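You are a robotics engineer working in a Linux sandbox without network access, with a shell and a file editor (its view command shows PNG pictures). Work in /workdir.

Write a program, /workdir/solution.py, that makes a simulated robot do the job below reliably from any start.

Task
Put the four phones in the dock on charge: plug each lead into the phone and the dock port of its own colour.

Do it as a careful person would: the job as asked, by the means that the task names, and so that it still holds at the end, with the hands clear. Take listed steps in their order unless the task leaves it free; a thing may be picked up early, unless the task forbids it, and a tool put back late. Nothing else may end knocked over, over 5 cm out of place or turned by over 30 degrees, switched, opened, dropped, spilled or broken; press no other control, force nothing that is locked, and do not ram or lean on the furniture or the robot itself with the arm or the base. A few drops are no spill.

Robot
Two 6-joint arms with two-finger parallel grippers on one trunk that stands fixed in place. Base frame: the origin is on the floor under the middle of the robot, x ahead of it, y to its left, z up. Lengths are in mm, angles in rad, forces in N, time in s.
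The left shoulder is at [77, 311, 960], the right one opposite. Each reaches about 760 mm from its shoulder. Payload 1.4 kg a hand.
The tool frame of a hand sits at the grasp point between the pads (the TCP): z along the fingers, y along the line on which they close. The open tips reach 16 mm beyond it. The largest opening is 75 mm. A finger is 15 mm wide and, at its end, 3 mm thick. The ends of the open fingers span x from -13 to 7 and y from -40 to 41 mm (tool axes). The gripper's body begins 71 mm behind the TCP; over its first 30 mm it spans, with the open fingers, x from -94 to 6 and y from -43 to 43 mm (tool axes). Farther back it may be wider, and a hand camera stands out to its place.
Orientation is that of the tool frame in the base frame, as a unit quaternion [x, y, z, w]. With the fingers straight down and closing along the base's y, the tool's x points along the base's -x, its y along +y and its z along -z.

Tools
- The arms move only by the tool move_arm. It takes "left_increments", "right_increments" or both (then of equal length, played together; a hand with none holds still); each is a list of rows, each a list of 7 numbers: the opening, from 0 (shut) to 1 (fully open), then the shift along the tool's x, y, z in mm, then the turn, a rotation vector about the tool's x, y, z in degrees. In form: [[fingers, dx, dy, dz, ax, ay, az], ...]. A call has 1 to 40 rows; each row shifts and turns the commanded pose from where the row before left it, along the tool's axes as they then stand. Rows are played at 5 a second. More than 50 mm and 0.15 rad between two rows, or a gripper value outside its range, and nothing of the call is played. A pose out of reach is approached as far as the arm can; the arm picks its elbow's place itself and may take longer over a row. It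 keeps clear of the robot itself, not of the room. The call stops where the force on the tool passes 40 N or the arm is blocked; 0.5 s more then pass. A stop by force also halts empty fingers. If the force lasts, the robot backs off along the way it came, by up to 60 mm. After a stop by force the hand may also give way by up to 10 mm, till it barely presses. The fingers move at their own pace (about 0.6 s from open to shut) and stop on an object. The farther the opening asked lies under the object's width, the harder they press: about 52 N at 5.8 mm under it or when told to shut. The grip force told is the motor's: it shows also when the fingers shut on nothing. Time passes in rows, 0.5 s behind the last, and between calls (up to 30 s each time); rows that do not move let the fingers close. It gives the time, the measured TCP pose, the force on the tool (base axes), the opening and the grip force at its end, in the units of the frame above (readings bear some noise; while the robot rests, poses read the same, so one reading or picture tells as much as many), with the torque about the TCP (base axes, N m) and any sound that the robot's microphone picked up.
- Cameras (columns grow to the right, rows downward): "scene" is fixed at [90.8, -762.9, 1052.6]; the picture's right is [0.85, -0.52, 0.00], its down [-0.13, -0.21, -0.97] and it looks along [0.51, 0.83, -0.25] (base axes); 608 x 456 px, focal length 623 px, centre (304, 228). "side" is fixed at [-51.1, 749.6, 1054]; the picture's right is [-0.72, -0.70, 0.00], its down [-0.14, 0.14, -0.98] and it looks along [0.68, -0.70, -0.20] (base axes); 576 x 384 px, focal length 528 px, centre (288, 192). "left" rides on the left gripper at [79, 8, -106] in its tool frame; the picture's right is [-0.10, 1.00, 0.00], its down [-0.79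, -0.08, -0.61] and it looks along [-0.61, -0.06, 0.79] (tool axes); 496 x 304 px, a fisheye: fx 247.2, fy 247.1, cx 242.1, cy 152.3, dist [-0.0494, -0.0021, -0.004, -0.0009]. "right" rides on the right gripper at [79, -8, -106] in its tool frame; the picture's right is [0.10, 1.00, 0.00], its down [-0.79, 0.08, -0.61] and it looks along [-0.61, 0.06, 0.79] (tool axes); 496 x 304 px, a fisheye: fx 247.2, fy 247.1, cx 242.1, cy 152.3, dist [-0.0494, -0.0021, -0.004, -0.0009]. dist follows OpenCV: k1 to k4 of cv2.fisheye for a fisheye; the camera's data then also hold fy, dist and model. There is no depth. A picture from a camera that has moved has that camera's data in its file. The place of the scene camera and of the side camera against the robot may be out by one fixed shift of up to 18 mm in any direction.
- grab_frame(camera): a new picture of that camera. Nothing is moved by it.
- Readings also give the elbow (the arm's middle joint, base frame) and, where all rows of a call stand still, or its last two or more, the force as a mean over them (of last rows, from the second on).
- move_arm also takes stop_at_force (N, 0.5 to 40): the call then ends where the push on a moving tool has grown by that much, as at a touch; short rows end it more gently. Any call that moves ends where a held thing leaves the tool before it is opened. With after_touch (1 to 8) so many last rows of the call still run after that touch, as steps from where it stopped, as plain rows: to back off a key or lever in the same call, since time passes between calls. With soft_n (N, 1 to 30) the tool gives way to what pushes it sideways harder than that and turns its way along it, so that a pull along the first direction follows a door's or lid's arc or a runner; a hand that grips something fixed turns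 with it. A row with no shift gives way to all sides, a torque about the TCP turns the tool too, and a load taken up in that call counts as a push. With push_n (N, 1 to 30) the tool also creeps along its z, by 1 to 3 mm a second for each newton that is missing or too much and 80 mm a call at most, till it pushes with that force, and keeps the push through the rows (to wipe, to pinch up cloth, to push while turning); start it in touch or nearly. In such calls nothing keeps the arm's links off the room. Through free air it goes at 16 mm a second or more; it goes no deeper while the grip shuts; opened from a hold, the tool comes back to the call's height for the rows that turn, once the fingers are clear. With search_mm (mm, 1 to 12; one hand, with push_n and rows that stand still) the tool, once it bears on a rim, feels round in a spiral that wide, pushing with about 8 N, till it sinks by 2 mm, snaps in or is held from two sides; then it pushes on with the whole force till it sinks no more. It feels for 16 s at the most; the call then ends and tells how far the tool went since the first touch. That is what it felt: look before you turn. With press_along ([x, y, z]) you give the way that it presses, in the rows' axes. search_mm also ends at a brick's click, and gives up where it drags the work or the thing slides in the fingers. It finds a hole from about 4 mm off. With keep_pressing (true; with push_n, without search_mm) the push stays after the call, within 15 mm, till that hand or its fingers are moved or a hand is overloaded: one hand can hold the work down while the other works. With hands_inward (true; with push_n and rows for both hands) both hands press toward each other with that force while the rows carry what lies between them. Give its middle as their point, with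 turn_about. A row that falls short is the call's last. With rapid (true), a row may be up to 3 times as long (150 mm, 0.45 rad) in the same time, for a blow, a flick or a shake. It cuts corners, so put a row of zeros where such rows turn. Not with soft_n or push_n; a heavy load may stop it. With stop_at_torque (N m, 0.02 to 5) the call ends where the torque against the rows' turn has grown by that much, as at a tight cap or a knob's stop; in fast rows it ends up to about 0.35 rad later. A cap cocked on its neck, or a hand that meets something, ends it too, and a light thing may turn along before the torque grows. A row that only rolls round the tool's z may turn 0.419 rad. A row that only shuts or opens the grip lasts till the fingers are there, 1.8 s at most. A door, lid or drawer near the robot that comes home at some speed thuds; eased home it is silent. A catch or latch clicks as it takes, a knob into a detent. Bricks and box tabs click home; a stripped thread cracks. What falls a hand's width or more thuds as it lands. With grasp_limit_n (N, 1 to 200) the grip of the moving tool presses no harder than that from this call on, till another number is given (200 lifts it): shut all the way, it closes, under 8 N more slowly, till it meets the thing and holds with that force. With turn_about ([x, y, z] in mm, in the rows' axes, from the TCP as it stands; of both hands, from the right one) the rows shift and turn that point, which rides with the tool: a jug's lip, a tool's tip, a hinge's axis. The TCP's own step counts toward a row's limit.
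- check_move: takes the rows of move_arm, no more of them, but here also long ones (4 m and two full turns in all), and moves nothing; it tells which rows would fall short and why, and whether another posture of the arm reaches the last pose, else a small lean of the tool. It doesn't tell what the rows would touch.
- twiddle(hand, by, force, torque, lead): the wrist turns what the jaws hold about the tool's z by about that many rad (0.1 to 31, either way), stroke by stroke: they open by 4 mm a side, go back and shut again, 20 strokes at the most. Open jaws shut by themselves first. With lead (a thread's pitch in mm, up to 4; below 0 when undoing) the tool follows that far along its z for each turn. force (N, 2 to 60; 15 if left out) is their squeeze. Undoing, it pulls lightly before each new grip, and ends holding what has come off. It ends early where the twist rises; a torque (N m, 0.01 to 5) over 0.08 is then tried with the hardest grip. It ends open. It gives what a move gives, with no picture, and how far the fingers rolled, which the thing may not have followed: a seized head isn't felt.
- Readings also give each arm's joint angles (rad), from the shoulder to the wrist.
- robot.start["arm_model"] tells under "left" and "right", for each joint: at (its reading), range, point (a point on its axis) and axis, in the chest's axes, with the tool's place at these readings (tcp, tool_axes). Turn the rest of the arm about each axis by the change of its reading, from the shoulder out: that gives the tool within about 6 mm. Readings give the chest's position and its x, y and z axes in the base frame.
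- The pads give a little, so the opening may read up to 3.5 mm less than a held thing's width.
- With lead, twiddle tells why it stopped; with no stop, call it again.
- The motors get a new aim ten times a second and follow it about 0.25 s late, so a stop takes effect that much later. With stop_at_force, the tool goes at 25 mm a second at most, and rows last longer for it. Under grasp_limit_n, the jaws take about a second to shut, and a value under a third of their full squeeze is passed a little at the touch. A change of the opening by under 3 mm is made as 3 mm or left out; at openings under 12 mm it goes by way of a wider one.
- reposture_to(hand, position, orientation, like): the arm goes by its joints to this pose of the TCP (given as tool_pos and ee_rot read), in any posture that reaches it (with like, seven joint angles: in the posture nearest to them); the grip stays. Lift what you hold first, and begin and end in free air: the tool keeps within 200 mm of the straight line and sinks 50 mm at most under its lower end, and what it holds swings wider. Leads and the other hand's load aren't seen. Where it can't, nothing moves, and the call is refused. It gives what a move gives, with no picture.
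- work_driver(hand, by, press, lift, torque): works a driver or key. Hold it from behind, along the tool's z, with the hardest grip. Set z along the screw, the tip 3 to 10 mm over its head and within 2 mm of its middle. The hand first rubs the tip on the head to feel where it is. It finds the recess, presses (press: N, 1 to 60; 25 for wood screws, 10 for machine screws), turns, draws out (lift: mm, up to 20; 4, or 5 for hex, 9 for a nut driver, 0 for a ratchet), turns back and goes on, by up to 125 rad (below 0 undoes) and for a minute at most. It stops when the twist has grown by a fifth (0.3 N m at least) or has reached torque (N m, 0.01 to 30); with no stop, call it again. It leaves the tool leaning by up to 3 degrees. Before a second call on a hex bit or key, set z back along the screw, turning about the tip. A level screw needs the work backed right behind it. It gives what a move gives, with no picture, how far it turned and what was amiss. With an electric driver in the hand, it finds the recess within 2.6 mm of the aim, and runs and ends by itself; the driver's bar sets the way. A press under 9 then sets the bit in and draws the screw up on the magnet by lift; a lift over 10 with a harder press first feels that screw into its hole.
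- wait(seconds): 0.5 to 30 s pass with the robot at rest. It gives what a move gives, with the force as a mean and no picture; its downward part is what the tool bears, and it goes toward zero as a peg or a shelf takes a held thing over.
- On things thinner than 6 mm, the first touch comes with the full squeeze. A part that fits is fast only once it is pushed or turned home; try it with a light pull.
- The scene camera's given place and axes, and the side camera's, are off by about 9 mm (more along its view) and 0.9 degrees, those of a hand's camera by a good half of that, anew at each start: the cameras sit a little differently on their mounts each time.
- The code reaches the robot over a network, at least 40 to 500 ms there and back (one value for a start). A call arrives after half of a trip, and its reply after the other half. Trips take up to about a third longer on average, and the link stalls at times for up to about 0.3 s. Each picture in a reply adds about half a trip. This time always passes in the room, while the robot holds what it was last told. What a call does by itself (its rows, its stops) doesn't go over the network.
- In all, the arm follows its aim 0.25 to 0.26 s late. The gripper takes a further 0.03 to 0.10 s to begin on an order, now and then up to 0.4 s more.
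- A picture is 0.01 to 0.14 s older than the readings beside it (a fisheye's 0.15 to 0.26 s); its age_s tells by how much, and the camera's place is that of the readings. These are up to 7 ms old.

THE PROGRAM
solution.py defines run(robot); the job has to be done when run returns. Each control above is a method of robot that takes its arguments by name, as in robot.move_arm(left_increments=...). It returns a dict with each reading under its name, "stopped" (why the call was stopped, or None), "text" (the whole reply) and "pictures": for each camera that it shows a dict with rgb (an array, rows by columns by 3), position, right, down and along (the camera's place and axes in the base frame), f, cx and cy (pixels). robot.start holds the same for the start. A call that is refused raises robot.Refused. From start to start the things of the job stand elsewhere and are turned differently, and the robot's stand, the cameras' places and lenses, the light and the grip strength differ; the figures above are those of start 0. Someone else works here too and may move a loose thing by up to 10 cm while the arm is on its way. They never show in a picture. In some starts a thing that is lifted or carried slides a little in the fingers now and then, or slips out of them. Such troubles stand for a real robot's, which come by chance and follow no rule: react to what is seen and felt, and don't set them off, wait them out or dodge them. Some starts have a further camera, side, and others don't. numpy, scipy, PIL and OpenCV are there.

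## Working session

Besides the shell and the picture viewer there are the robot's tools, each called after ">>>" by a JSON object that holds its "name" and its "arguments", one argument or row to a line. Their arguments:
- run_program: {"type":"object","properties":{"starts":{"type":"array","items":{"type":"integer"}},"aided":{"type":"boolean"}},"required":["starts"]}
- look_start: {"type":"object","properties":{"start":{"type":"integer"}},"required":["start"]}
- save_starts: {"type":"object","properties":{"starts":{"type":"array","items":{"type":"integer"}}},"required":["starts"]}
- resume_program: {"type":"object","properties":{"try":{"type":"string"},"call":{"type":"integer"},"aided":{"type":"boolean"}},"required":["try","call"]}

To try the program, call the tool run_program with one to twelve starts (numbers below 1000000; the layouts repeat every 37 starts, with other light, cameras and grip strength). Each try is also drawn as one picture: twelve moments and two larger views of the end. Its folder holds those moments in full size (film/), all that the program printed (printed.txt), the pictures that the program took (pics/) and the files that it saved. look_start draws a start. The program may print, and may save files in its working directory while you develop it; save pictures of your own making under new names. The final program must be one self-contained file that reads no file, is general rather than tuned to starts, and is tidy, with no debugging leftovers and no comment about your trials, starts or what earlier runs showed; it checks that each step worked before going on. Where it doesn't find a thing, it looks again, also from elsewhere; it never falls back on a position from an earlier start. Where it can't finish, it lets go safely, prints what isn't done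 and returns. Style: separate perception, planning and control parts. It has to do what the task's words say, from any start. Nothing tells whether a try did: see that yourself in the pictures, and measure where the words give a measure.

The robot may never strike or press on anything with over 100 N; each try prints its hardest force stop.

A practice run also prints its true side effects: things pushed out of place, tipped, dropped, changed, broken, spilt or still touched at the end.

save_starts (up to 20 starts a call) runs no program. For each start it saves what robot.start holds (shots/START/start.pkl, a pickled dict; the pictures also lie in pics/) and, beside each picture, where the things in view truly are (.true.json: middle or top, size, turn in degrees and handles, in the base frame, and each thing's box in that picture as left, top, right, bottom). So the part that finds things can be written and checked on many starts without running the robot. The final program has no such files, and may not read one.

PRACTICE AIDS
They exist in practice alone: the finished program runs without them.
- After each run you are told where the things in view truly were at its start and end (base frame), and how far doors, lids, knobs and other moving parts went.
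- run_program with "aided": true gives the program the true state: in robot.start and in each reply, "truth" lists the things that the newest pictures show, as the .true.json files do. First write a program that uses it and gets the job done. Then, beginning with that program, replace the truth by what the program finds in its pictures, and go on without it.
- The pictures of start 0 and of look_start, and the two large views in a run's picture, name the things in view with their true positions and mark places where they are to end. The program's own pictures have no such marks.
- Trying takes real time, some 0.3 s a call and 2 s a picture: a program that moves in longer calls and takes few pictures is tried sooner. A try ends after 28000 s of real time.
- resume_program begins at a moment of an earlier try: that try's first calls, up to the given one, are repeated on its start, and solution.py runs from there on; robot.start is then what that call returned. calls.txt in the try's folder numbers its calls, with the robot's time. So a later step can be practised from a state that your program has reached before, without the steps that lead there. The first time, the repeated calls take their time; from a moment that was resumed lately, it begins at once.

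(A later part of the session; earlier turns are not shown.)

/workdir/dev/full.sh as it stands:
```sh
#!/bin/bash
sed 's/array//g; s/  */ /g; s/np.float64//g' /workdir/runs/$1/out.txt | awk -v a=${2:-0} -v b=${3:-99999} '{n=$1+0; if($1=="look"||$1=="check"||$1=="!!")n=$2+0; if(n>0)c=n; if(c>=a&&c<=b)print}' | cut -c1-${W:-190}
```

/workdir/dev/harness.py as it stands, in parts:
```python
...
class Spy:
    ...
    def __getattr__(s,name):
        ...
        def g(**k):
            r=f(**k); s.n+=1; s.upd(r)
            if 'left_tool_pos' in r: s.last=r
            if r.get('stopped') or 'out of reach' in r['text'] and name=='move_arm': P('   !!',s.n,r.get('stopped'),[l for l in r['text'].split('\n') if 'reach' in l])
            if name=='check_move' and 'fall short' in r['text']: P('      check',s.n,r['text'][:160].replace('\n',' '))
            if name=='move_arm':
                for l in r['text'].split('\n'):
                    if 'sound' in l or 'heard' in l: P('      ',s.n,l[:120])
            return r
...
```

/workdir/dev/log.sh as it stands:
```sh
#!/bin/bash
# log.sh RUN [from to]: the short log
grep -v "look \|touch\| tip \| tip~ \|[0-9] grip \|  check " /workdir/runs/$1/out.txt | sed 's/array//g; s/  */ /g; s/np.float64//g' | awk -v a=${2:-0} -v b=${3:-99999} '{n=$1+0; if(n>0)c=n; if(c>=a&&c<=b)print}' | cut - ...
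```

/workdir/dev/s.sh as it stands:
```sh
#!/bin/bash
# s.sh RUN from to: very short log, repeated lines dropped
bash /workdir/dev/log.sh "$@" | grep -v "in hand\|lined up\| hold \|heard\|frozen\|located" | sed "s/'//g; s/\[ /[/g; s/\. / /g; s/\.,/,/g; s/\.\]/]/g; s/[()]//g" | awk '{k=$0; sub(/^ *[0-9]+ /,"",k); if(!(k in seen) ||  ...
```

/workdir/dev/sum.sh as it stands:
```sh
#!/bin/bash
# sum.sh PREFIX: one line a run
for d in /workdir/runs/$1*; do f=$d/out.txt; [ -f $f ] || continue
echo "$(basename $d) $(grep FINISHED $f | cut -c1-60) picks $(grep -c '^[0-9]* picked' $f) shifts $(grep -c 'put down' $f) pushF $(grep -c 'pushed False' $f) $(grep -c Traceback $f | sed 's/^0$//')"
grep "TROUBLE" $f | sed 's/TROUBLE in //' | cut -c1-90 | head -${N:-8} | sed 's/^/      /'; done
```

>>> {"name": "run_program", "arguments": {
  "starts": [37,38,40,41,42,43,44,45,46,47,48,49],
  "aided": true
}}

```text
start 37: the program ran to its end; ended at 902 s after 590 calls; force stops 0; side effects: none; picture: runs/036_start37/film.png
truly, at the start (base frame, mm): yellow lead middle [561.0, 348.0, 722.0]; wide yellow plug middle [623.0, 411.0, 724.0], turned -58.0 degrees; slim yellow plug middle [645.0, 375.0, 724.0], turned -58.0 degrees; purple lead middle [439.0, 256.0, 722.0]; wide purple plug middle [526.0, 267.0, 724.0], turned -96.0 degrees; slim purple plug middle [522.0, 225.0, 724.0], turned -96.0 degrees; green lead middle [677.0, -239.0, 722.0]; wide green plug middle [757.0, -203.0, 724.0], turned -80.0 degrees; slim green plug middle [765.0, -244.0, 724.0], turned -80.0 degrees; orange lead middle [518.0, -383.0, 722.0]; wide orange plug middle [590.0, -331.0, 724.0], turned -68.0 degrees; slim orange plug middle [606.0, -370.0, 724.0], turned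 -68.0 degrees; ultraviolet curing lamp plug middle [740.0, 558.0, 805.0], turned 0.0 degrees
truly, at the end (base frame, mm): yellow lead middle [409.0, 156.0, 742.0]; wide yellow plug middle [494.0, 170.0, 742.0], turned -94.0 degrees; slim yellow plug middle [491.0, 130.0, 771.0], turned -94.0 degrees; purple lead middle [403.0, 72.0, 743.0]; wide purple plug middle [488.0, 88.0, 742.0], turned -94.0 degrees; slim purple plug middle [485.0, 48.0, 771.0], turned -94.0 degrees; green lead middle [400.0, -52.0, 744.0]; wide green plug middle [478.0, -76.0, 742.0], turned -95.0 degrees; slim green plug middle [481.0, -35.0, 771.0], turned -93.0 degrees; orange lead middle [394.0, -138.0, 745.0]; wide orange plug middle [473.0, -158.0, 742.0], turned -94.0 degrees; slim orange plug middle [476.0, -118.0, 771.0], turned -94.0 degrees; yellow phone middle [573.0, 124.0, 771.0], turned -94.0 degrees; curing lamp key middle [745.0, 290.0, 784.0], slid to -0.0 (shut 0.0, open 2.0); ultraviolet curing lamp middle [745.0, 330.0, 752.0], turned -90.0 degrees; orange phone middle [558.0, -123.0, 771.0], turned -94.0 degrees
truly, parts that move: curing lamp key slides from 0 (shut) to 2 (open) mm: -0 at the start, -0 to -0 on the way, -0 at the end; new phone battery pull tab turns from -9 (shut) to 180 (open) degrees: -9 at the start, -9 to -9 on the way, -9 at the end

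start 38: the program ran to its end; ended at 847 s after 575 calls; force stops 0; side effects: none; picture: runs/036_start38/film.png
truly, at the start (base frame, mm): yellow lead middle [418.0, 466.0, 722.0]; wide yellow plug middle [506.0, 459.0, 724.0], turned -109.0 degrees; slim yellow plug middle [493.0, 419.0, 724.0], turned -109.0 degrees; purple lead middle [523.0, 345.0, 722.0]; wide purple plug middle [611.0, 342.0, 724.0], turned -106.0 degrees; slim purple plug middle [600.0, 301.0, 724.0], turned -106.0 degrees; green lead middle [495.0, -143.0, 722.0]; wide green plug middle [581.0, -158.0, 724.0], turned -114.0 degrees; slim green plug middle [565.0, -197.0, 724.0], turned -114.0 degrees; orange lead middle [439.0, -253.0, 722.0]; wide orange plug middle [520.0, -287.0, 724.0], turned -127.0 degrees; slim orange plug middle [495.0, -321.0, 724.0], turned -127.0 degrees; orange phone middle [547.0, -49.0, 771.0], turned -87.0 degrees; green phone middle [543.0, 33.0, 771.0], turned -87.0 degrees; charging dock middle [545.0, 74.0, 749.0], turned -87.0 degrees; purple phone middle [540.0, 115.0, 771.0], turned -87.0 degrees
truly, at the end (base frame, mm): yellow lead middle [369.0, 215.0, 743.0]; wide yellow plug middle [453.0, 238.0, 742.0], turned -89.0 degrees; slim yellow plug middle [453.0, 197.0, 771.0], turned -89.0 degrees; purple lead middle [370.0, 137.0, 742.0]; wide purple plug middle [454.0, 156.0, 742.0], turned -89.0 degrees; slim purple plug middle [454.0, 116.0, 771.0], turned -89.0 degrees; green lead middle [435.0, 4.0, 741.0]; wide green plug middle [457.0, -8.0, 742.0], turned -89.0 degrees; slim green plug middle [456.0, 33.0, 771.0], turned -89.0 degrees; orange lead middle [378.0, -76.0, 746.0]; wide orange plug middle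 [458.0, -90.0, 742.0], turned -89.0 degrees; slim orange plug middle [458.0, -50.0, 771.0], turned -89.0 degrees; yellow phone middle [536.0, 199.0, 771.0], turned -89.0 degrees; curing lamp key middle [695.0, 340.0, 784.0], slid to -0.0 (shut 0.0, open 2.0); ultraviolet curing lamp middle [695.0, 380.0, 752.0], turned -90.0 degrees; microfibre cloth middle [696.0, -277.0, 723.0], its own corners [[765.0, -344.0, 723.0], [761.0, -214.0, 725.0], [631.0, -213.0, 723.0], [635.0, -342.0, 723.0]], 100% lying open
truly, parts that move: curing lamp key slides from 0 (shut) to 2 (open) mm: -0 at the start, -0 to -0 on the way, -0 at the end

start 40: the program ran to its end; ended at 984 s after 641 calls; force stops 0; side effects: none; picture: runs/036_start40/film.png
truly, at the start (base frame, mm): yellow lead middle [345.0, 436.0, 722.0]; wide yellow plug middle [424.0, 474.0, 724.0], turned -78.0 degrees; slim yellow plug middle [433.0, 433.0, 724.0], turned -78.0 degrees; purple lead middle [410.0, 351.0, 722.0]; wide purple plug middle [494.0, 377.0, 724.0], turned -86.0 degrees; slim purple plug middle [497.0, 336.0, 724.0], turned -86.0 degrees; green lead middle [414.0, -127.0, 722.0]; wide green plug middle [497.0, -98.0, 724.0], turned -85.0 degrees; slim green plug middle [502.0, -140.0, 724.0], turned -85.0 degrees; orange lead middle [282.0, -249.0, 722.0]; wide orange plug middle [346.0, -189.0, 724.0], turned -61.0 degrees; slim orange plug middle [367.0, -226.0, 724.0], turned -61.0 degrees; orange phone middle [435.0, -1.0, 771.0], turned -93.0 degrees; green phone middle [439.0, 81.0, 771.0], turned -93.0 degrees; yellow phone middle [447.0, 245.0, 771.0], turned -93.0 degrees; purple phone middle [443.0, 163.0, 771.0], turned -93.0 degrees
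truly, at the end (base frame, mm): yellow lead middle [282.0, 272.0, 743.0]; wide yellow plug middle [367.0, 290.0, 742.0], turned -93.0 degrees; slim yellow plug middle [365.0, 250.0, 771.0], turned -93.0 degrees; purple lead middle [279.0, 191.0, 743.0]; wide purple plug middle [363.0, 208.0, 742.0], turned -93.0 degrees; slim purple plug middle [362.0, 167.0, 771.0], turned -92.0 degrees; green lead middle [278.0, 60.0, 745.0]; wide green plug middle [356.0, 44.0, 742.0], turned -93.0 degrees; slim green plug middle [358.0, 84.0, 771.0], turned -92.0 degrees; orange lead middle [273.0, -14.0, 746.0]; wide orange plug middle [352.0, -38.0, 742.0], turned -93.0 degrees; slim orange plug middle [354.0, 3.0, 771.0], turned -93.0 degrees; curing lamp key middle [595.0, 390.0, 784.0], slid to -0.0 (shut 0.0, open 2.0); yellow phone middle [448.0, 245.0, 771.0], turned -93.0 degrees; ultraviolet curing lamp middle [595.0, 430.0, 752.0], turned -90.0 degrees; green circuit board middle [575.0, 280.0, 721.0], turned 85.0 degrees
truly, parts that move: curing lamp key slides from 0 (shut) to 2 (open) mm: -0 at the start, -0 to -0 on the way, -0 at the end

start 41: the program ran to its end; ended at 917 s after 759 calls; force stops 0; side effects: none; picture: runs/036_start41/film.png
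truly, at the start (base frame, mm): yellow lead middle [379.0, 282.0, 722.0]; wide yellow plug middle [443.0, 343.0, 724.0], turned -60.0 degrees; slim yellow plug middle [464.0, 306.0, 724.0], turned -60.0 degrees; purple lead middle [459.0, 269.0, 725.0]; wide purple plug middle [543.0, 299.0, 724.0], turned -87.0 degrees; slim purple plug middle [545.0, 257.0, 724.0], turned -87.0 degrees; green lead middle [395.0, -234.0, 722.0]; wide green plug middle [479.0, -209.0, 724.0], turned -87.0 degrees; slim green plug middle [482.0, -251.0, 724.0], turned -87.0 degrees; orange lead middle [334.0, -331.0, 722.0]; wide orange plug middle [414.0, -293.0, 724.0], turned -79.0 degrees; slim orange plug middle [422.0, -334.0, 724.0], turned -79.0 degrees; orange phone middle [437.0, -104.0, 771.0], turned -99.0 degrees; green phone middle [450.0, -23.0, 771.0], turned -99.0 degrees; purple phone middle [462.0, 58.0, 771.0], turned -99.0 degrees; charging dock middle [459.0, 17.0, 748.0], turned -99.0 degrees
truly, at the end (base frame, mm): yellow lead middle [349.0, 199.0, 741.0]; wide yellow plug middle [431.0, 195.0, 742.0], turned -103.0 degrees; slim yellow plug middle [423.0, 155.0, 771.0], turned -102.0 degrees; purple lead middle [329.0, 117.0, 744.0]; wide purple plug middle [414.0, 115.0, 742.0], turned -104.0 degrees; slim purple plug middle [404.0, 74.0, 771.0], turned -102.0 degrees; green lead middle [302.0, -17.0, 746.0]; wide green plug middle [377.0, -45.0, 742.0], turned -103.0 degrees; slim green plug middle [386.0, -6.0, 771.0], turned -103.0 degrees; orange lead middle [285.0, -90.0, 746.0]; wide orange plug middle [359.0, -125.0, 742.0], turned -103.0 degrees; slim orange plug middle [368.0, -86.0, 771.0], turned -103.0 degrees; curing lamp key middle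 [645.0, 290.0, 784.0], slid to -0.0 (shut 0.0, open 2.0); ultraviolet curing lamp middle [645.0, 330.0, 752.0], turned -90.0 degrees; yellow phone middle [503.0, 137.0, 771.0], turned -103.0 degrees; green circuit board middle [625.0, 180.0, 721.0], turned 85.0 degrees
truly, parts that move: curing lamp key slides from 0 (shut) to 2 (open) mm: -0 at the start, -0 to -0 on the way, -0 at the end

start 42: the program ran to its end; ended at 946 s after 673 calls; force stops 0; side effects: none; picture: runs/036_start42/film.png
truly, at the start (base frame, mm): yellow lead middle [327.0, 364.0, 722.0]; wide yellow plug middle [392.0, 424.0, 724.0], turned -61.0 degrees; slim yellow plug middle [413.0, 387.0, 724.0], turned -61.0 degrees; purple lead middle [479.0, 288.0, 722.0]; wide purple plug middle [565.0, 308.0, 724.0], turned -91.0 degrees; slim purple plug middle [564.0, 266.0, 724.0], turned -91.0 degrees; green lead middle [543.0, -187.0, 723.0]; wide green plug middle [622.0, -152.0, 724.0], turned -77.0 degrees; slim green plug middle [632.0, -193.0, 724.0], turned -77.0 degrees; orange lead middle [464.0, -200.0, 722.0]; wide orange plug middle [550.0, -178.0, 724.0], turned -90.0 degrees; slim orange plug middle [550.0, -220.0, 724.0], turned -89.0 degrees; ultraviolet curing lamp plug middle [640.0, 608.0, 805.0], turned 0.0 degrees
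truly, at the end (base frame, mm): yellow lead middle [325.0, 200.0, 743.0]; wide yellow plug middle [409.0, 220.0, 742.0], turned -91.0 degrees; slim yellow plug middle [408.0, 179.0, 771.0], turned -92.0 degrees; purple lead middle [324.0, 122.0, 738.0]; wide purple plug middle [407.0, 138.0, 742.0], turned -92.0 degrees; slim purple plug middle [406.0, 97.0, 771.0], turned -91.0 degrees; green lead middle [325.0, -11.0, 743.0]; wide green plug middle [403.0, -26.0, 742.0], turned -92.0 degrees; slim green plug middle [404.0, 14.0, 771.0], turned -91.0 degrees; orange lead middle [321.0, -90.0, 746.0]; wide orange plug middle [401.0, -108.0, 742.0], turned -92.0 degrees; slim orange plug middle [402.0, -68.0, 771.0], turned -91.0 degrees; yellow phone middle [490.0, 177.0, 771.0], turned -92.0 degrees; curing lamp key middle [645.0, 340.0, 784.0], slid to -0.0 (shut 0.0, open 2.0); ultraviolet curing lamp middle [645.0, 380.0, 752.0], turned -90.0 degrees; green circuit board middle [625.0, 230.0, 721.0], turned 85.0 degrees
truly, parts that move: curing lamp key slides from 0 (shut) to 2 (open) mm: -0 at the start, -0 to -0 on the way, -0 at the end; new phone battery pull tab turns from -9 (shut) to 180 (open) degrees: -9 at the start, -9 to -9 on the way, -9 at the end

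start 43: the program ran to its end; ended at 714 s after 586 calls; force stops 0; side effects: none; picture: runs/036_start43/film.png
truly, at the start (base frame, mm): yellow lead middle [341.0, 428.0, 722.0]; wide yellow plug middle [429.0, 422.0, 724.0], turned -108.0 degrees; slim yellow plug middle [416.0, 382.0, 724.0], turned -108.0 degrees; purple lead middle [307.0, 339.0, 722.0]; wide purple plug middle [395.0, 330.0, 724.0], turned -110.0 degrees; slim purple plug middle [381.0, 290.0, 724.0], turned -110.0 degrees; green lead middle [326.0, -182.0, 722.0]; wide green plug middle [412.0, -164.0, 724.0], turned -92.0 degrees; slim green plug middle [411.0, -206.0, 724.0], turned -92.0 degrees; orange lead middle [448.0, -219.0, 722.0]; wide orange plug middle [511.0, -152.0, 724.0], turned -74.0 degrees; slim orange plug middle [523.0, -192.0, 724.0], turned -74.0 degrees; yellow phone middle [437.0, 193.0, 771.0], turned -89.0 degrees; purple phone middle [439.0, 111.0, 771.0], turned -89.0 degrees; charging dock middle [443.0, 70.0, 748.0], turned -89.0 degrees; green phone middle [440.0, 29.0, 771.0], turned -89.0 degrees
truly, at the end (base frame, mm): yellow lead middle [272.0, 210.0, 743.0]; wide yellow plug middle [356.0, 233.0, 742.0], turned -89.0 degrees; slim yellow plug middle [357.0, 192.0, 771.0], turned -89.0 degrees; purple lead middle [274.0, 127.0, 743.0]; wide purple plug middle [357.0, 151.0, 742.0], turned -89.0 degrees; slim purple plug middle [358.0, 110.0, 771.0], turned -89.0 degrees; green lead middle [280.0, 5.0, 746.0]; wide green plug middle [360.0, -14.0, 742.0], turned -89.0 degrees; slim green plug middle [359.0, 27.0, 771.0], turned -89.0 degrees; orange lead middle [281.0, -85.0, 763.0]; wide orange plug middle [361.0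, -96.0, 742.0], turned -89.0 degrees; slim orange plug middle [361.0, -55.0, 771.0], turned -89.0 degrees; yellow phone middle [439.0, 193.0, 771.0], turned -89.0 degrees; curing lamp key middle [595.0, 340.0, 784.0], slid to -0.0 (shut 0.0, open 2.0); ultraviolet curing lamp middle [595.0, 380.0, 752.0], turned -90.0 degrees; microfibre cloth middle [596.0, -277.0, 723.0], its own corners [[665.0, -344.0, 723.0], [661.0, -214.0, 725.0], [531.0, -213.0, 723.0], [535.0, -342.0, 723.0]], 100% lying open
truly, parts that move: curing lamp key slides from 0 (shut) to 2 (open) mm: -0 at the start, -0 to -0 on the way, -0 at the end

start 44: the program ran to its end; ended at 816 s after 632 calls; force stops 0; side effects: none; picture: runs/036_start44/film.png
truly, at the start (base frame, mm): yellow lead middle [501.0, 459.0, 722.0]; wide yellow plug middle [589.0, 454.0, 724.0], turned -108.0 degrees; slim yellow plug middle [577.0, 413.0, 724.0], turned -108.0 degrees; purple lead middle [427.0, 392.0, 722.0]; wide purple plug middle [514.0, 382.0, 724.0], turned -110.0 degrees; slim purple plug middle [500.0, 343.0, 724.0], turned -110.0 degrees; green lead middle [675.0, -97.0, 722.0]; wide green plug middle [761.0, -77.0, 724.0], turned -91.0 degrees; slim green plug middle [761.0, -119.0, 724.0], turned -91.0 degrees; orange lead middle [455.0, -267.0, 722.0]; wide orange plug middle [522.0, -210.0, 724.0], turned -63.0 degrees; slim orange plug middle [541.0, -247.0, 724.0], turned -63.0 degrees
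truly, at the end (base frame, mm): yellow lead middle [395.0, 255.0, 743.0]; wide yellow plug middle [478.0, 279.0, 742.0], turned -87.0 degrees; slim yellow plug middle [480.0, 238.0, 771.0], turned -87.0 degrees; purple lead middle [399.0, 172.0, 743.0]; wide purple plug middle [482.0, 197.0, 742.0], turned -87.0 degrees; slim purple plug middle [484.0, 157.0, 771.0], turned -87.0 degrees; green lead middle [410.0, 48.0, 745.0]; wide green plug middle [491.0, 33.0, 742.0], turned -87.0 degrees; slim green plug middle [489.0, 73.0, 771.0], turned -87.0 degrees; orange lead middle [414.0, -33.0, 746.0]; wide orange plug middle [495.0, -49.0, 742.0], turned -87.0 degrees; slim orange plug middle [493.0, -8.0, 771.0], turned -87.0 degrees; yellow phone middle [562.0, 242.0, 771.0], turned -87.0 degrees; curing lamp key middle [745.0, 390.0, 784.0], slid to -0.0 (shut 0.0, open 2.0); microfibre cloth middle [746.0, -227.0, 723.0], its own corners [[815.0, -294.0, 723.0], [811.0, -164.0, 725.0], [681.0, -162.0, 723.0], [685.0, -292.0, 723.0]], 100% lying open; ultraviolet curing lamp middle [745.0, 430.0, 752.0], turned -90.0 degrees
truly, parts that move: curing lamp key slides from 0 (shut) to 2 (open) mm: -0 at the start, -0 to -0 on the way, -0 at the end
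Setback: the cord lies too near the dock.
Setback: the cord lies too near the dock.

start 45: the program ran to its end; ended at 1035 s after 585 calls; force stops 0; side effects: none; picture: runs/036_start45/film.png
truly, at the start (base frame, mm): yellow lead middle [390.0, 366.0, 722.0]; wide yellow plug middle [469.0, 406.0, 724.0], turned -77.0 degrees; slim yellow plug middle [479.0, 365.0, 724.0], turned -78.0 degrees; purple lead middle [465.0, 314.0, 722.0]; wide purple plug middle [553.0, 307.0, 724.0], turned -108.0 degrees; slim purple plug middle [540.0, 267.0, 724.0], turned -108.0 degrees; green lead middle [542.0, -241.0, 726.0]; wide green plug middle [614.0, -191.0, 724.0], turned -70.0 degrees; slim green plug middle [629.0, -231.0, 724.0], turned -70.0 degrees; orange lead middle [462.0, -240.0, 722.0]; wide orange plug middle [546.0, -264.0, 724.0], turned -119.0 degrees; slim orange plug middle [526.0, -301.0, 724.0], turned -119.0 degrees; ultraviolet curing lamp plug middle [640.0, 558.0, 805.0], turned 0.0 degrees
truly, at the end (base frame, mm): yellow lead middle [331.0, 180.0, 742.0]; wide yellow plug middle [416.0, 193.0, 742.0], turned -95.0 degrees; slim yellow plug middle [412.0, 152.0, 770.0], turned -95.0 degrees; purple lead middle [324.0, 102.0, 741.0]; wide purple plug middle [409.0, 111.0, 742.0], turned -96.0 degrees; slim purple plug middle [405.0, 71.0, 771.0], turned -95.0 degrees; green lead middle [315.0, -41.0, 752.0]; wide green plug middle [393.0, -52.0, 742.0], turned -96.0 degrees; slim green plug middle [397.0, -13.0, 771.0], turned -94.0 degrees; orange lead middle [308.0, -107.0, 746.0]; wide orange plug middle [386.0, -134.0, 742.0], turned -96.0 degrees; slim orange plug middle [390.0, -94.0, 771.0],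 turned -95.0 degrees; curing lamp key middle [645.0, 290.0, 784.0], slid to -0.0 (shut 0.0, open 2.0); ultraviolet curing lamp middle [645.0, 330.0, 752.0], turned -90.0 degrees; yellow phone middle [494.0, 145.0, 771.0], turned -95.0 degrees; orange phone middle [472.0, -101.0, 771.0], turned -95.0 degrees
truly, parts that move: curing lamp key slides from 0 (shut) to 2 (open) mm: -0 at the start, -0 to -0 on the way, -0 at the end

start 46: the program ran to its end; ended at 908 s after 609 calls; force stops 1, the hardest at 40 N; side effects: none; picture: runs/036_start46/film.png
truly, at the start (base frame, mm): yellow lead middle [468.0, 382.0, 722.0]; wide yellow plug middle [544.0, 425.0, 724.0], turned -74.0 degrees; slim yellow plug middle [556.0, 385.0, 724.0], turned -74.0 degrees; purple lead middle [388.0, 310.0, 722.0]; wide purple plug middle [476.0, 307.0, 724.0], turned -106.0 degrees; slim purple plug middle [465.0, 267.0, 724.0], turned -106.0 degrees; green lead middle [461.0, -181.0, 722.0]; wide green plug middle [548.0, -166.0, 724.0], turned -94.0 degrees; slim green plug middle [545.0, -208.0, 724.0], turned -94.0 degrees; orange lead middle [360.0, -283.0, 722.0]; wide orange plug middle [441.0, -247.0, 724.0], turned -80.0 degrees; slim orange plug middle [449.0, -288.0, 724.0], turned -80.0 degrees; orange phone middle [512.0, -78.0, 771.0], turned -90.0 degrees; green phone middle [512.0, 4.0, 771.0], turned -90.0 degrees; charging dock middle [516.0, 45.0, 748.0], turned -90.0 degrees; yellow phone middle [514.0, 168.0, 771.0], turned -90.0 degrees
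truly, at the end (base frame, mm): yellow lead middle [348.0, 193.0, 742.0]; wide yellow plug middle [432.0, 210.0, 742.0], turned -90.0 degrees; slim yellow plug middle [432.0, 169.0, 771.0], turned -90.0 degrees; purple lead middle [347.0, 107.0, 743.0]; wide purple plug middle [431.0, 128.0, 742.0], turned -90.0 degrees; slim purple plug middle [431.0, 88.0, 771.0], turned -90.0 degrees; green lead middle [350.0, -17.0, 745.0]; wide green plug middle [430.0, -36.0, 742.0], turned -91.0 degrees; slim green plug middle [430.0, 4.0, 771.0], turned -90.0 degrees; orange lead middle [350.0, -98.0, 746.0]; wide orange plug middle [430.0, -118.0, 742.0], turned -91.0 degrees; slim orange plug middle [430.0, -78.0, 771.0], turned -90.0 degrees; curing lamp key middle [645.0, 340.0, 784.0], slid to -0.0 (shut 0.0, open 2.0); ultraviolet curing lamp middle [645.0, 380.0, 752.0], turned -90.0 degrees; yellow phone middle [514.0, 169.0, 771.0], turned -90.0 degrees; microfibre cloth middle [646.0, -277.0, 723.0], its own corners [[715.0, -344.0, 723.0], [711.0, -214.0, 725.0], [581.0, -213.0, 723.0], [585.0, -342.0, 723.0]], 100% lying open
truly, parts that move: curing lamp key slides from 0 (shut) to 2 (open) mm: -0 at the start, -0 to -0 on the way, -0 at the end
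Setback: the right arm was held up.
Setback: the right arm was held up.

start 47: the program ran to its end; ended at 754 s after 653 calls; force stops 0; side effects: none; picture: runs/036_start47/film.png
truly, at the start (base frame, mm): yellow lead middle [439.0, 392.0, 722.0]; wide yellow plug middle [527.0, 392.0, 724.0], turned -104.0 degrees; slim yellow plug middle [517.0, 351.0, 724.0], turned -104.0 degrees; purple lead middle [445.0, 279.0, 722.0]; wide purple plug middle [531.0, 293.0, 724.0], turned -94.0 degrees; slim purple plug middle [529.0, 251.0, 724.0], turned -94.0 degrees; green lead middle [424.0, -238.0, 722.0]; wide green plug middle [509.0, -215.0, 724.0], turned -88.0 degrees; slim green plug middle [511.0, -257.0, 724.0], turned -88.0 degrees; orange lead middle [457.0, -323.0, 722.0]; wide orange plug middle [542.0, -300.0, 724.0], turned -89.0 degrees; slim orange plug middle [543.0, -342.0, 724.0], turned -89.0 degrees; yellow phone middle [493.0, 120.0, 771.0], turned -88.0 degrees; purple phone middle [496.0, 38.0, 771.0], turned -88.0 degrees; charging dock middle [500.0, -3.0, 748.0], turned -88.0 degrees; green phone middle [498.0, -44.0, 771.0], turned -88.0 degrees
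truly, at the end (base frame, mm): yellow lead middle [327.0, 136.0, 742.0]; wide yellow plug middle [410.0, 159.0, 742.0], turned -88.0 degrees; slim yellow plug middle [411.0, 117.0, 771.0], turned -88.0 degrees; purple lead middle [329.0, 56.0, 742.0]; wide purple plug middle [413.0, 77.0, 742.0], turned -88.0 degrees; slim purple plug middle [413.0, 36.0, 771.0], turned -88.0 degrees; green lead middle [337.0, -70.0, 746.0]; wide green plug middle [418.0, -88.0, 742.0], turned -88.0 degrees; slim green plug middle [417.0, -47.0, 771.0], turned -88.0 degrees; orange lead middle [340.0, -156.0, 748.0]; wide orange plug middle [420.0, -170.0, 742.0], turned -88.0 degrees; slim orange plug middle [419.0, -129.0, 771.0], turned -88.0 degrees; orange phone middle [501.0, -126.0, 771.0], turned -88.0 degrees; yellow phone middle [494.0, 120.0, 771.0], turned -88.0 degrees; ultraviolet curing lamp middle [645.0, 330.0, 752.0], turned -90.0 degrees; microfibre cloth middle [646.0, -327.0, 723.0], its own corners [[715.0, -394.0, 723.0], [711.0, -264.0, 725.0], [581.0, -263.0, 723.0], [585.0, -392.0, 723.0]], 100% lying open
truly, parts that move: curing lamp key slides from 0 (shut) to 2 (open) mm: -0 at the start, -0 to -0 on the way, -0 at the end

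start 48: the program ran to its end; ended at 838 s after 590 calls; force stops 0; side effects: none; picture: runs/036_start48/film.png
truly, at the start (base frame, mm): yellow lead middle [355.0, 371.0, 722.0]; wide yellow plug middle [443.0, 375.0, 724.0], turned -101.0 degrees; slim yellow plug middle [435.0, 333.0, 724.0], turned -101.0 degrees; purple lead middle [360.0, 288.0, 722.0]; wide purple plug middle [448.0, 296.0, 724.0], turned -99.0 degrees; slim purple plug middle [442.0, 255.0, 724.0], turned -99.0 degrees; green lead middle [376.0, -296.0, 723.0]; wide green plug middle [442.0, -233.0, 724.0], turned -60.0 degrees; slim green plug middle [452.0, -264.0, 725.0], turned -48.0 degrees; orange lead middle [442.0, -337.0, 724.0]; wide orange plug middle [530.0, -329.0, 724.0], turned -98.0 degrees; slim orange plug middle [523.0, -371.0, 724.0], turned -99.0 degrees; yellow phone middle [470.0, 127.0, 771.0], turned -82.0 degrees; purple phone middle [482.0, 45.0, 771.0], turned -82.0 degrees; orange phone middle [505.0, -117.0, 771.0], turned -82.0 degrees; green phone middle [494.0, -36.0, 771.0], turned -82.0 degrees
truly, at the end (base frame, mm): yellow lead middle [305.0, 124.0, 743.0]; wide yellow plug middle [385.0, 157.0, 742.0], turned -82.0 degrees; slim yellow plug middle [391.0, 116.0, 771.0], turned -82.0 degrees; purple lead middle [316.0, 46.0, 742.0]; wide purple plug middle [397.0, 76.0, 742.0], turned -82.0 degrees; slim purple plug middle [402.0, 36.0, 771.0], turned -82.0 degrees; green lead middle [343.0, -91.0, 741.0]; wide green plug middle [419.0, -87.0, 742.0], turned -83.0 degrees; slim green plug middle [414.0, -48.0, 771.0], turned -81.0 degrees; orange lead middle [349.0, -146.0, 746.0]; wide orange plug middle [430.0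, -168.0, 742.0], turned -82.0 degrees; slim orange plug middle [425.0, -128.0, 771.0], turned -82.0 degrees; orange phone middle [506.0, -117.0, 771.0], turned -82.0 degrees; microfibre cloth middle [646.0, -327.0, 723.0], its own corners [[715.0, -394.0, 723.0], [711.0, -264.0, 725.0], [581.0, -263.0, 723.0], [585.0, -392.0, 723.0]], 100% lying open; yellow phone middle [472.0, 127.0, 771.0], turned -82.0 degrees; curing lamp key middle [645.0, 290.0, 784.0], slid to -0.0 (shut 0.0, open 2.0)
truly, parts that move: curing lamp key slides from 0 (shut) to 2 (open) mm: -0 at the start, -0 to -0 on the way, -0 at the end

start 49: the program ran to its end; ended at 881 s after 610 calls; force stops 0; side effects: none; picture: runs/036_start49/film.png
truly, at the start (base frame, mm): yellow lead middle [420.0, 440.0, 722.0]; wide yellow plug middle [506.0, 459.0, 724.0], turned -91.0 degrees; slim yellow plug middle [505.0, 417.0, 724.0], turned -91.0 degrees; purple lead middle [389.0, 298.0, 722.0]; wide purple plug middle [476.0, 309.0, 724.0], turned -96.0 degrees; slim purple plug middle [472.0, 268.0, 724.0], turned -96.0 degrees; green lead middle [438.0, -190.0, 722.0]; wide green plug middle [525.0, -174.0, 724.0], turned -93.0 degrees; slim green plug middle [523.0, -216.0, 724.0], turned -93.0 degrees; orange lead middle [404.0, -342.0, 722.0]; wide orange plug middle [480.0, -298.0, 724.0], turned -74.0 degrees; slim orange plug middle [492.0, -338.0, 724.0], turned -74.0 degrees; orange phone middle [494.0, -67.0, 771.0], turned -89.0 degrees; green phone middle [492.0, 15.0, 771.0], turned -89.0 degrees; yellow phone middle [488.0, 179.0, 771.0], turned -89.0 degrees; purple phone middle [490.0, 97.0, 771.0], turned -89.0 degrees
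truly, at the end (base frame, mm): yellow lead middle [326.0, 199.0, 743.0]; wide yellow plug middle [409.0, 219.0, 742.0], turned -90.0 degrees; slim yellow plug middle [410.0, 178.0, 771.0], turned -89.0 degrees; purple lead middle [327.0, 114.0, 743.0]; wide purple plug middle [410.0, 137.0, 742.0], turned -89.0 degrees; slim purple plug middle [411.0, 97.0, 771.0], turned -89.0 degrees; green lead middle [332.0, -9.0, 746.0]; wide green plug middle [412.0, -27.0, 742.0], turned -90.0 degrees; slim green plug middle [412.0, 13.0, 771.0], turned -89.0 degrees; orange lead middle [333.0, -92.0, 746.0]; wide orange plug middle [413.0, -109.0, 742.0], turned -89.0 degrees; slim orange plug middle [413.0, -69.0, 771.0], turned -89.0 degrees; yellow phone middle [492.0, 179.0, 771.0], turned -89.0 degrees; curing lamp key middle [645.0, 340.0, 784.0], slid to -0.0 (shut 0.0, open 2.0); ultraviolet curing lamp middle [645.0, 380.0, 752.0], turned -90.0 degrees; microfibre cloth middle [646.0, -277.0, 723.0], its own corners [[715.0, -344.0, 723.0], [711.0, -214.0, 725.0], [581.0, -213.0, 723.0], [585.0, -342.0, 723.0]], 100% lying open
truly, parts that move: curing lamp key slides from 0 (shut) to 2 (open) mm: -0 at the start, -0 to -0 on the way, -0 at the end
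```

```bash
cd /workdir/dev; bash sum.sh 036; for d in ../runs/036*; do echo $(basename $d) snaps $(grep -c "heard.*snap" $d/out.txt) pops $(grep -c "heard.*pop" $d/out.txt) other $(grep "heard" $d/out.txt | grep -vc "snap\|pop"); done; grep -h "heard" ../runs/036*/out.txt | grep -v snap | sort | uniq -c | head; bash full.sh 036_start46 | grep -B12 -A3 '!!' | cut -c1-200 | head -70
```

```text
036_start37 FINISHED 8 calls 590 clock 901.6 picks 8 shifts 1 pushF 0 
036_start38 FINISHED 8 calls 575 clock 846.5 picks 9 shifts 1 pushF 0 
036_start40 FINISHED 8 calls 641 clock 983.4 picks 11 shifts 3 pushF 0 
036_start41 FINISHED 8 calls 759 clock 916.8 picks 8 shifts 0 pushF 2 
036_start42 FINISHED 8 calls 673 clock 945.8 picks 10 shifts 2 pushF 0 
036_start43 FINISHED 8 calls 586 clock 714.2 picks 8 shifts 0 pushF 0 
036_start44 FINISHED 8 calls 632 clock 816.5 picks 8 shifts 0 pushF 0 
      295 pinch_cord the cord lies too near the dock
      316 pinch_cord the cord lies too near the dock
036_start45 FINISHED 8 calls 585 clock 1035.1 picks 8 shifts 0 pushF 0 
036_start46 FINISHED 8 calls 609 clock 907.9 picks 9 shifts 0 pushF 1 
      321 settle the right arm was held up
036_start47 FINISHED 8 calls 653 clock 754.4 picks 9 shifts 1 pushF 0 
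036_start48 FINISHED 8 calls 590 clock 837.7 picks 8 shifts 0 pushF 0 
036_start49 FINISHED 8 calls 610 clock 881.1 picks 9 shifts 1 pushF 0 
036_start37 snaps 8 pops 0 other 0
036_start38 snaps 8 pops 0 other 0
036_start40 snaps 8 pops 0 other 0
036_start41 snaps 8 pops 0 other 0
036_start42 snaps 8 pops 0 other 0
036_start43 snaps 8 pops 0 other 0
036_start44 snaps 8 pops 0 other 0
036_start45 snaps 8 pops 0 other 0
036_start46 snaps 8 pops 0 other 0
036_start47 snaps 8 pops 0 other 0
036_start48 snaps 8 pops 0 other 0
036_start49 snaps 7 pops 0 other 0
194 picked slim w 11.7 [-0.4 -0.9 -0.2] (0.76, 0.76)
 195 carry [([119., 345., 22.]), ([119., 345., 22.]), ([-51., 250., 22.]), ([-51., 123., 22.]), ([-21., 123., 22.]), ([-21., 123., 33.])]
205 hold [ 65.5 -85. 46.6 -0. -8.6 -1. ] [-1.3 -1.2 23.9]
 206 in hand [-0.3 -0.6 0. ] (([-32., 125., 31.]), 0, 90)
 213 lined up [-2.3 0.3 -0.3 -0.1 0.3 0.1] (200, 0.92) [ 1.5 -0.7 -0.9] (([-21., 124., 50.]), 0, 89)
 215 tip~ [-1.2 -0.1 0. ] F [-2.9 0.8 4.2]
 217 tip~ [-1.2 0.3 -0.1] F [-5.4 -0.1 4.8]
 219 tip [ 1. -0.1 0.6 -0. -0.1 0.1] F [-4.5 -0.7 2.2] (([-18., 124., 51.]), 0, 90)
 221 tip [2.5 0. 0.6 0.1 0.1 0.1] F [-12. 1.1 -0.8] (([-16., 124., 51.]), 0, 90)
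 223 tip [3.2 0.2 0.7 0.3 0.3 0.1] F [-12.1 -0.4 -2.6] (([-15., 124., 51.]), 0, 89)
 224 heard: snap
 225 pushed True [ 0.1 -0.6 5. ] (([-12., 124., 51.]), 0, 90)
 !! 229 stopped in row 5 (right hand): the force on the tool passed its limit at 40 N (the readings are from after the stop); the commanded pose is now the measured one []
-- recover
245 seated slim yellow -0.4 (0.83, 0.83) {'wide': (([-19., 301., 4.]), 48, 90), 'slim': (([-12., 124., 51.]), 0, 90)}
 248 plugs yellow [('wide', ([-14., 311., 4., 51.]), 0.84, 301)]
--
 287 heard: snap
 288 pushed True [-3.1 0.2 8.1] (([-12., 165., 22.]), 0, 90)
300 seated wide yellow 0.3 (0.9, 0.9) {'wide': (([-12., 165., 22.]), 0, 90), 'slim': (([-12., 124., 51.]), 0, 90)}
== connect 2 t 293
frozen job300 at call 300
 look 305 right [ 37. -276. 151. 0. -2. 0.] [-2.5 4.3 -1.7 0.6 -0.3 -0.2] (135, 0.88)
 305 plugs green [('wide', ([ 120., -212., 4., -2.]), 0.82, 326), ('slim', ([ 118., -254., 4., -1.]), 0.88, 318)]
 305 plan grip wide fussy None
 309 plan shift wide fussy [ 98. -212. 5. -7. -17. 18.] 25.0 [ 98. -237. 5. -7. -17. 18.]
 311 plugs green [('slim', ([ 119., -253., 2., -4.]), 0.8, 177), ('wide', ([ 121., -210., 3., -2.]), 0.74, 181)]
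 316 touch [ 96.5 -209.6 5.9 -7.9 -16.9 17.5] aim [ 96.1 -209.5] [-2.5 -0.1 0.9]
318 picked wide w 15.1 [ 0.2 -1. -0. ] (0.79, 0.79)
 !! 321 stopped in row 4 (right hand): the held thing left the tool; the commanded pose is now the measured one []
321 TROUBLE in settle the right arm was held up
-- recover
 335 plugs green [('wide', ([ 124., -233., 4., -7.]), 0.76, 326), ('slim', ([ 118., -255., 3., -0.]), 0.83, 321)]
```

```bash
cd /workdir/dev; sed -i "s/            if name=='move_arm':/            if True:/" harness.py; bash log.sh 036_start49 | grep -B3 -A1 "pushed" | grep -v "hold\|in hand" | tail -32 | cut -c1-130; bash s.sh 036_start41 40 760 | cut -c1-140 | grep -v "carry\|plugs" | head -70
```

```text
 173 heard: snap
 174 pushed True [-0.2 2.1 1.5] (([-15., 82., 22.]), 0, 90)
186 seated wide purple 0.5 (1.0, 1.0) {'wide': (([-15., 82., 22.]), 0, 90), 'slim': (([-14., 41., 51.]), 0, 90)}
--
 219 lined up [-2.7 -0. -0.5 0.1 0. -0.1] (211, 0.91) [ 2.5 -1.1 -1.9] (([-24., 123., 50.]), 0, 90)
 230 heard: snap
 231 pushed True [-1.7 -0.9 4.9] (([-14., 123., 51.]), 0, 90)
243 seated slim yellow -0.2 (1.0, 1.0) {'wide': (([-42., 299., 4.]), 54, 90), 'slim': (([-14., 123., 51.]), 0, 90)}
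--
 275 lined up [-2.5 0.4 -0.2 -0.1 0.1 -0.4] (94, 0.89) [-0.9 -0.6 -0.5] (([-27., 164., 22.]), 0, 90)
 308 pushed True [0.5 1.2 4. ] (([-13., 165., 22.]), 1, 90)
320 seated wide yellow 0.2 (1.0, 1.0) {'wide': (([-13., 165., 22.]), 0, 90), 'slim': (([-13., 123., 51.]), 0, 91)}
--
 363 lined up [-1.5 -0.4 0.1 -0.2 -0.2 -0.2] (82, 0.92) [ 0.3 -0.6 0.8] (([-25., -81., 22.]), 0, 90)
 380 heard: snap
 381 pushed True [0.9 1.2 1.2] (([-14., -82., 22.]), 0, 90)
393 seated wide green -0.2 (1.0, 1.0) {'wide': (([-14., -82., 22.]), 0, 90), 'slim': (([ -42., -251., 4.]), -50, 90)}
--
 444 lined up [-2.3 0.2 -0.1 -0. -0. -0. ] (153, 0.89) [1.4 0.3 0.6] (([-24., -40., 51.]), 0, 90)
 453 heard: snap
 454 pushed True [-2.1 -2.9 0.2] (([-14., -41., 51.]), 0, 90)
466 seated slim green -0.2 (1.0, 1.0) {'wide': (([-14., -82., 22.]), 0, 90), 'slim': (([-14., -41., 51.]), 0, 90)}
--
 496 lined up [-1.7 0.2 -0.6 -0. 0.1 -0.1] (64, 1.0) [-1.5 -0.9 0.5] (([ -26., -163., 22.]), 0, 90)
 511 heard: snap
 512 pushed True [-2.1 -1.2 3.7] (([ -15., -164., 22.]), 0, 90)
524 seated wide orange -0.1 (1.0, 1.0) {'wide': (([ -15., -164., 22.]), 0, 90), 'slim': (([ -32., -331., 4.]), -47, 90)}
--
 555 lined up [-1.5 0.2 0.4 0.1 -0.1 0. ] (109, 0.91) [-3.5 -2.6 2.1] (([ -22., -122., 51.]), 0, 91)
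 564 heard: snap
 565 pushed True [-4.3 -2.4 5.8] (([ -14., -124., 51.]), 0, 91)
577 seated slim orange -0.8 (0.95, 0.95) {'wide': (([ -15., -164., 22.]), 0, 90), 'slim': (([ -14., -124., 51.]), 0, 90)}
58 room 10
74 pushed dock [470.0, 17.0, 748.0]
122 room 0
122 takers llllrrrr
== connect 1 t 83
137 picked slim w 11.7 [0.9 -0.9 -0.2] 0.79, 0.79
 170 pushed True [-3.5 1.4 5.3] [-12, 41, 51], -1, 90
182 seated slim purple -0.4 1.0, 1.0 {wide: [-28, 231, 5], 38, 89, slim: [-12, 41, 51], 0, 90}
 185 plan grip wide fussy None
 186 plan shift wide fussy None
 189 plan pull wide fussy None
200 picked wide w 14.8 [1.3 -1 -0.1] 0.91, 0.91
 !! 243 stopped in row 5 left hand: the arm was blocked; the commanded pose is now the measured one []
 244 pushed False [-10.7 1.4 1.3] [-19, 83, 19], -1, 99
 !! 280 stopped in row 6 left hand: the arm was blocked; the commanded pose is now the measured one []
 281 pushed False [-19 8.3 4.5] [-22, 81, 18], 1, 78
 314 pushed True [-18.3 2.6 8 ] [-13, 82, 20], -1, 97
326 seated wide purple 0.5 0.9, 0.9 {wide: [-13, 83, 21], -1, 93, slim: [-13, 41, 51], 0, 91}
== connect 0 t 290
351 picked slim w 11.7 [0.8 -1 -0.1] 0.94, 0.94
 381 pushed True [-2 0.9 7.4] [-14, 124, 51], 1, 89
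393 seated slim yellow -1.6 0.94, 0.94 {wide: [-39, 283, 4], 45, 90, slim: [-15, 124, 51], 0, 90}
410 picked wide w 14.8 [-0.5 -1.1 0.2] 0.77, 0.77
 449 pushed True [4.5 -0.2 -1.7] [-15, 163, 24], 2, 83
461 seated wide yellow -0.9 0.92, 0.92 {wide: [-15, 164, 23], 2, 86, slim: [-14, 123, 51], 0, 90}
== connect 2 t 433
478 picked wide w 14.8 [-1.8 -0.9 -0.4] 0.86, 0.86
 523 pushed True [-3.1 -2.6 6 ] [-14, -82, 22], 0, 89
535 seated wide green -0.9 1.0, 1.0 {wide: [-14, -82, 22], 0, 90, slim: [15, -248, 4], -34, 90}
550 picked slim w 11.7 [0.8 -1.1 0.4] 0.94, 0.94
 580 pushed True [-0.5 1.4 3.5] [-14, -42, 51], 0, 90
592 seated slim green -0.5 1.0, 1.0 {wide: [-14, -82, 22], 0, 90, slim: [-14, -42, 51], 0, 90}
== connect 3 t 561
606 picked wide w 14.8 [0.9 -1 0.1] 0.86, 0.86
 658 pushed True [1.4 0.3 2.2] [-13, -164, 22], 0, 91
670 seated wide orange -0.2 1.0, 1.0 {wide: [-13, -164, 22], 0, 91, slim: [5, -315, 4], -30, 90}
684 picked slim w 11.7 [0.5 -1.1 0.2] 0.82, 0.82
 717 pushed True [-2.7 -0.9 7.6] [-13, -124, 51], 0, 90
729 seated slim orange -0.5 0.94, 0.94 {wide: [-13, -164, 22], 0, 90, slim: [-13, -124, 51], 0, 90}
734 seated slim yellow -0.4 1.0, 1.0 {wide: [-15, 164, 22], 0, 90, slim: [-14, 123, 51], 1, 91}
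737 seated wide yellow -0.1 1.0, 1.0 {wide: [-15, 164, 22], 0, 90, slim: [-14, 123, 51], 1, 91}
740 seated slim purple -0.1 1.0, 1.0 {wide: [-14, 82, 22], -1, 91, slim: [-14, 40, 51], 1, 91}
743 seated wide purple 0.1 1.0, 1.0 {wide: [-14, 82, 22], -1, 91, slim: [-14, 40, 51], 1, 91}
748 seated slim green 0.0 1.0, 1.0 {wide: [-14, -82, 22], 0, 90, slim: [-14, -42, 51], 0, 91}
751 seated wide green -0.5 1.0, 1.0 {wide: [-14, -82, 22], 0, 90, slim: [-14, -42, 51], 0, 91}
754 seated slim orange -0.6 1.0, 1.0 {wide: [-13, -164, 22], 0, 90, slim: [-13, -124, 51], 0, 90}
757 seated wide orange 0.2 1.0, 1.0 {wide: [-13, -164, 22], 0, 90, slim: [-13, -124, 51], 0, 90}
FINISHED 8 calls 759 clock 916.8
time 714.9314420223236
```

```bash
cd /workdir/dev; W=150 bash full.sh 036_start41 208 315 | grep -v "look" | head -80;  W=150 bash full.sh 036_start49 275 309; grep -il "snap" ../runs/036_start49/*.txt; head -c 600 ../runs/036_start49/calls.txt
```

```text
208 hold [ 66.3 -85.5 48.9 -0.1 -9.6 -0.7] [ 1.3 0.5 26.3]
 209 in hand [-0.2 -0.4 0. ] (([-31., 126., 15.]), 1, 95)
 236 lined up [-4.2 0.7 -1.4 -0.1 0.6 0.2] (157, 0.94) [-11.8 2.9 -0.7] (([-19., 83., 18.]), -1, 101)
 238 tip~ [-4. 0.8 -0.3] F [-7.3 -0.5 -4.2]
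 240 tip [-4.1 0.7 -0.9 -0.1 0.9 0.2] F [-19.4 3.9 0.3] (([-19., 83., 18.]), -1, 100)
 242 tip [-4. 0.8 -1.4 -0.3 1.3 0.1] F [-22.6 4.6 1.1] (([-19., 83., 18.]), -2, 100)
 !! 243 stopped in row 5 (left hand): the arm was blocked; the commanded pose is now the measured one []
 244 pushed False [-10.7 1.4 1.3] (([-19., 83., 19.]), -1, 99)
 248 in hand [-1. -1.9 0. ] (([-28., 125., 16.]), -3, 91)
 275 lined up [-6.5 0.1 -2.1 -0.4 0.9 0.1] (154, 0.91) [-12. 2.5 0.4] (([-21., 83., 15.]), -1, 88)
 277 tip~ [-5.8 -0.3 -0.2] F [-14.4 5.9 -1.5]
 279 tip~ [-5.4 0.1 -0.3] F [-21.5 6.8 1.5]
 !! 280 stopped in row 6 (left hand): the arm was blocked; the commanded pose is now the measured one []
 281 pushed False [-19. 8.3 4.5] (([-22., 81., 18.]), 1, 78)
 285 in hand [-3. -8.3 14. ] (([-32., 122., 14.]), 1, 76)
 308 lined up [-3.2 0.2 -0.2 -0.1 0.3 0.1] (156, 0.93) [-11.2 2.7 0.5] (([-17., 82., 21.]), -1, 92)
 310 tip~ [-2.3 0.5 -0.2] F [-13.7 1.7 0.5]
 312 tip~ [-1.8 0.9 -1.4] F [-13.2 1.8 3.9]
 313 heard: snap
 314 pushed True [-18.3 2.6 8. ] (([-13., 82., 20.]), -1, 97)
 275 lined up [-2.5 0.4 -0.2 -0.1 0.1 -0.4] (94, 0.89) [-0.9 -0.6 -0.5] (([-27., 164., 22.]), 0, 90)
 277 tip~ [-0.7 -0.5 -0.1] F [-0.1 0.1 -1.3]
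 279 tip~ [0.4 0.5 0.2] F [ 1.6 0.3 -0.9]
 281 tip~ [ 1.4 0.3 -0.6] F [-4.5 0.9 4.5]
 283 tip~ [ 1.9 0.7 -0.5] F [-2.5 -0.4 3.9]
 285 tip [ 4.2 -0.3 -0.5 0.2 0.2 0.4] F [-7.1 0.3 4.6] (([-21., 164., 22.]), 1, 90)
 287 tip [ 5.8 -0.6 -0.5 0.2 -0. 0.1] F [-10.8 -1. -3.1] (([-20., 164., 22.]), 1, 90)
 289 tip [ 6.1 -0.3 -0.5 0.4 0.4 -0.1] F [-16.2 0.5 -1.3] (([-19., 164., 22.]), 1, 90)
 291 tip [ 6.1 -0.2 -0.4 0.4 0.5 -0. ] F [-13. -2. 0.5] (([-19., 164., 22.]), 1, 90)
 293 tip [ 8.5 0. -0.3 0.5 0.4 -0.3] F [-13.8 -0.4 -8.2] (([-16., 164., 22.]), 1, 90)
 295 tip [10.1 0. -0.3 0.3 0.5 -0.1] F [-16. -1.5 -7.3] (([-14., 164., 22.]), 0, 90)
 297 tip [10. 0.1 -0.3 0.3 0.7 -0. ] F [-17.2 -1.8 0. ] (([-14., 164., 22.]), 1, 89)
 299 tip [ 9.9 -0. -0.8 0.4 4.8 0. ] F [-24.6 -1.2 5.5] (([-14., 164., 23.]), 0, 85)
 301 tip [ 9.9 0.2 0. 0.2 -2.6 0.2] F [-18.7 -1. 3.6] (([-14., 164., 21.]), 0, 93)
 303 tip [ 8.2 0.1 -1. -0.8 8.6 1.2] F [-28.2 1. 4.1] (([-15., 165., 25.]), -1, 82)
 305 tip [10.3 -0.1 0.4 0.4 -7.7 0.3] F [-18.1 -1.3 1. ] (([-13., 165., 20.]), 0, 98)
 307 tip [10.6 0.1 0.1 0.9 0.2 -0.1] F [-16.3 -0.2 -9.1] (([-13., 165., 22.]), 0, 89)
 308 pushed True [0.5 1.2 4. ] (([-13., 165., 22.]), 1, 90)
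../runs/036_start49/out.txt
1 0.3 s check_move
2 4.0 s move_arm
3 4.2 s check_move
4 6.8 s move_arm
5 7.0 s grab_frame
6 9.2 s check_move
7 13.0 s move_arm
8 13.2 s grab_frame
9 13.7 s check_move
10 16.8 s move_arm
11 17.1 s grab_frame
12 17.5 s check_move
13 19.6 s move_arm
14 19.9 s grab_frame
15 20.3 s check_move
16 22.9 s move_arm
17 23.1 s grab_frame
18 23.5 s check_move
19 27.5 s move_arm
20 27.7 s grab_frame
21 28.1 s check_move
22 30.9 s move_arm
23 31.1 s check_move
24 34.8 s move_arm
25 35.1 s grab_frame
26 37.1 s check_move
27 40.1 s move_arm
28 40.3 s grab_frame
29 40.8 s check_move
30 43.9 s move_arm
31 44.2
```

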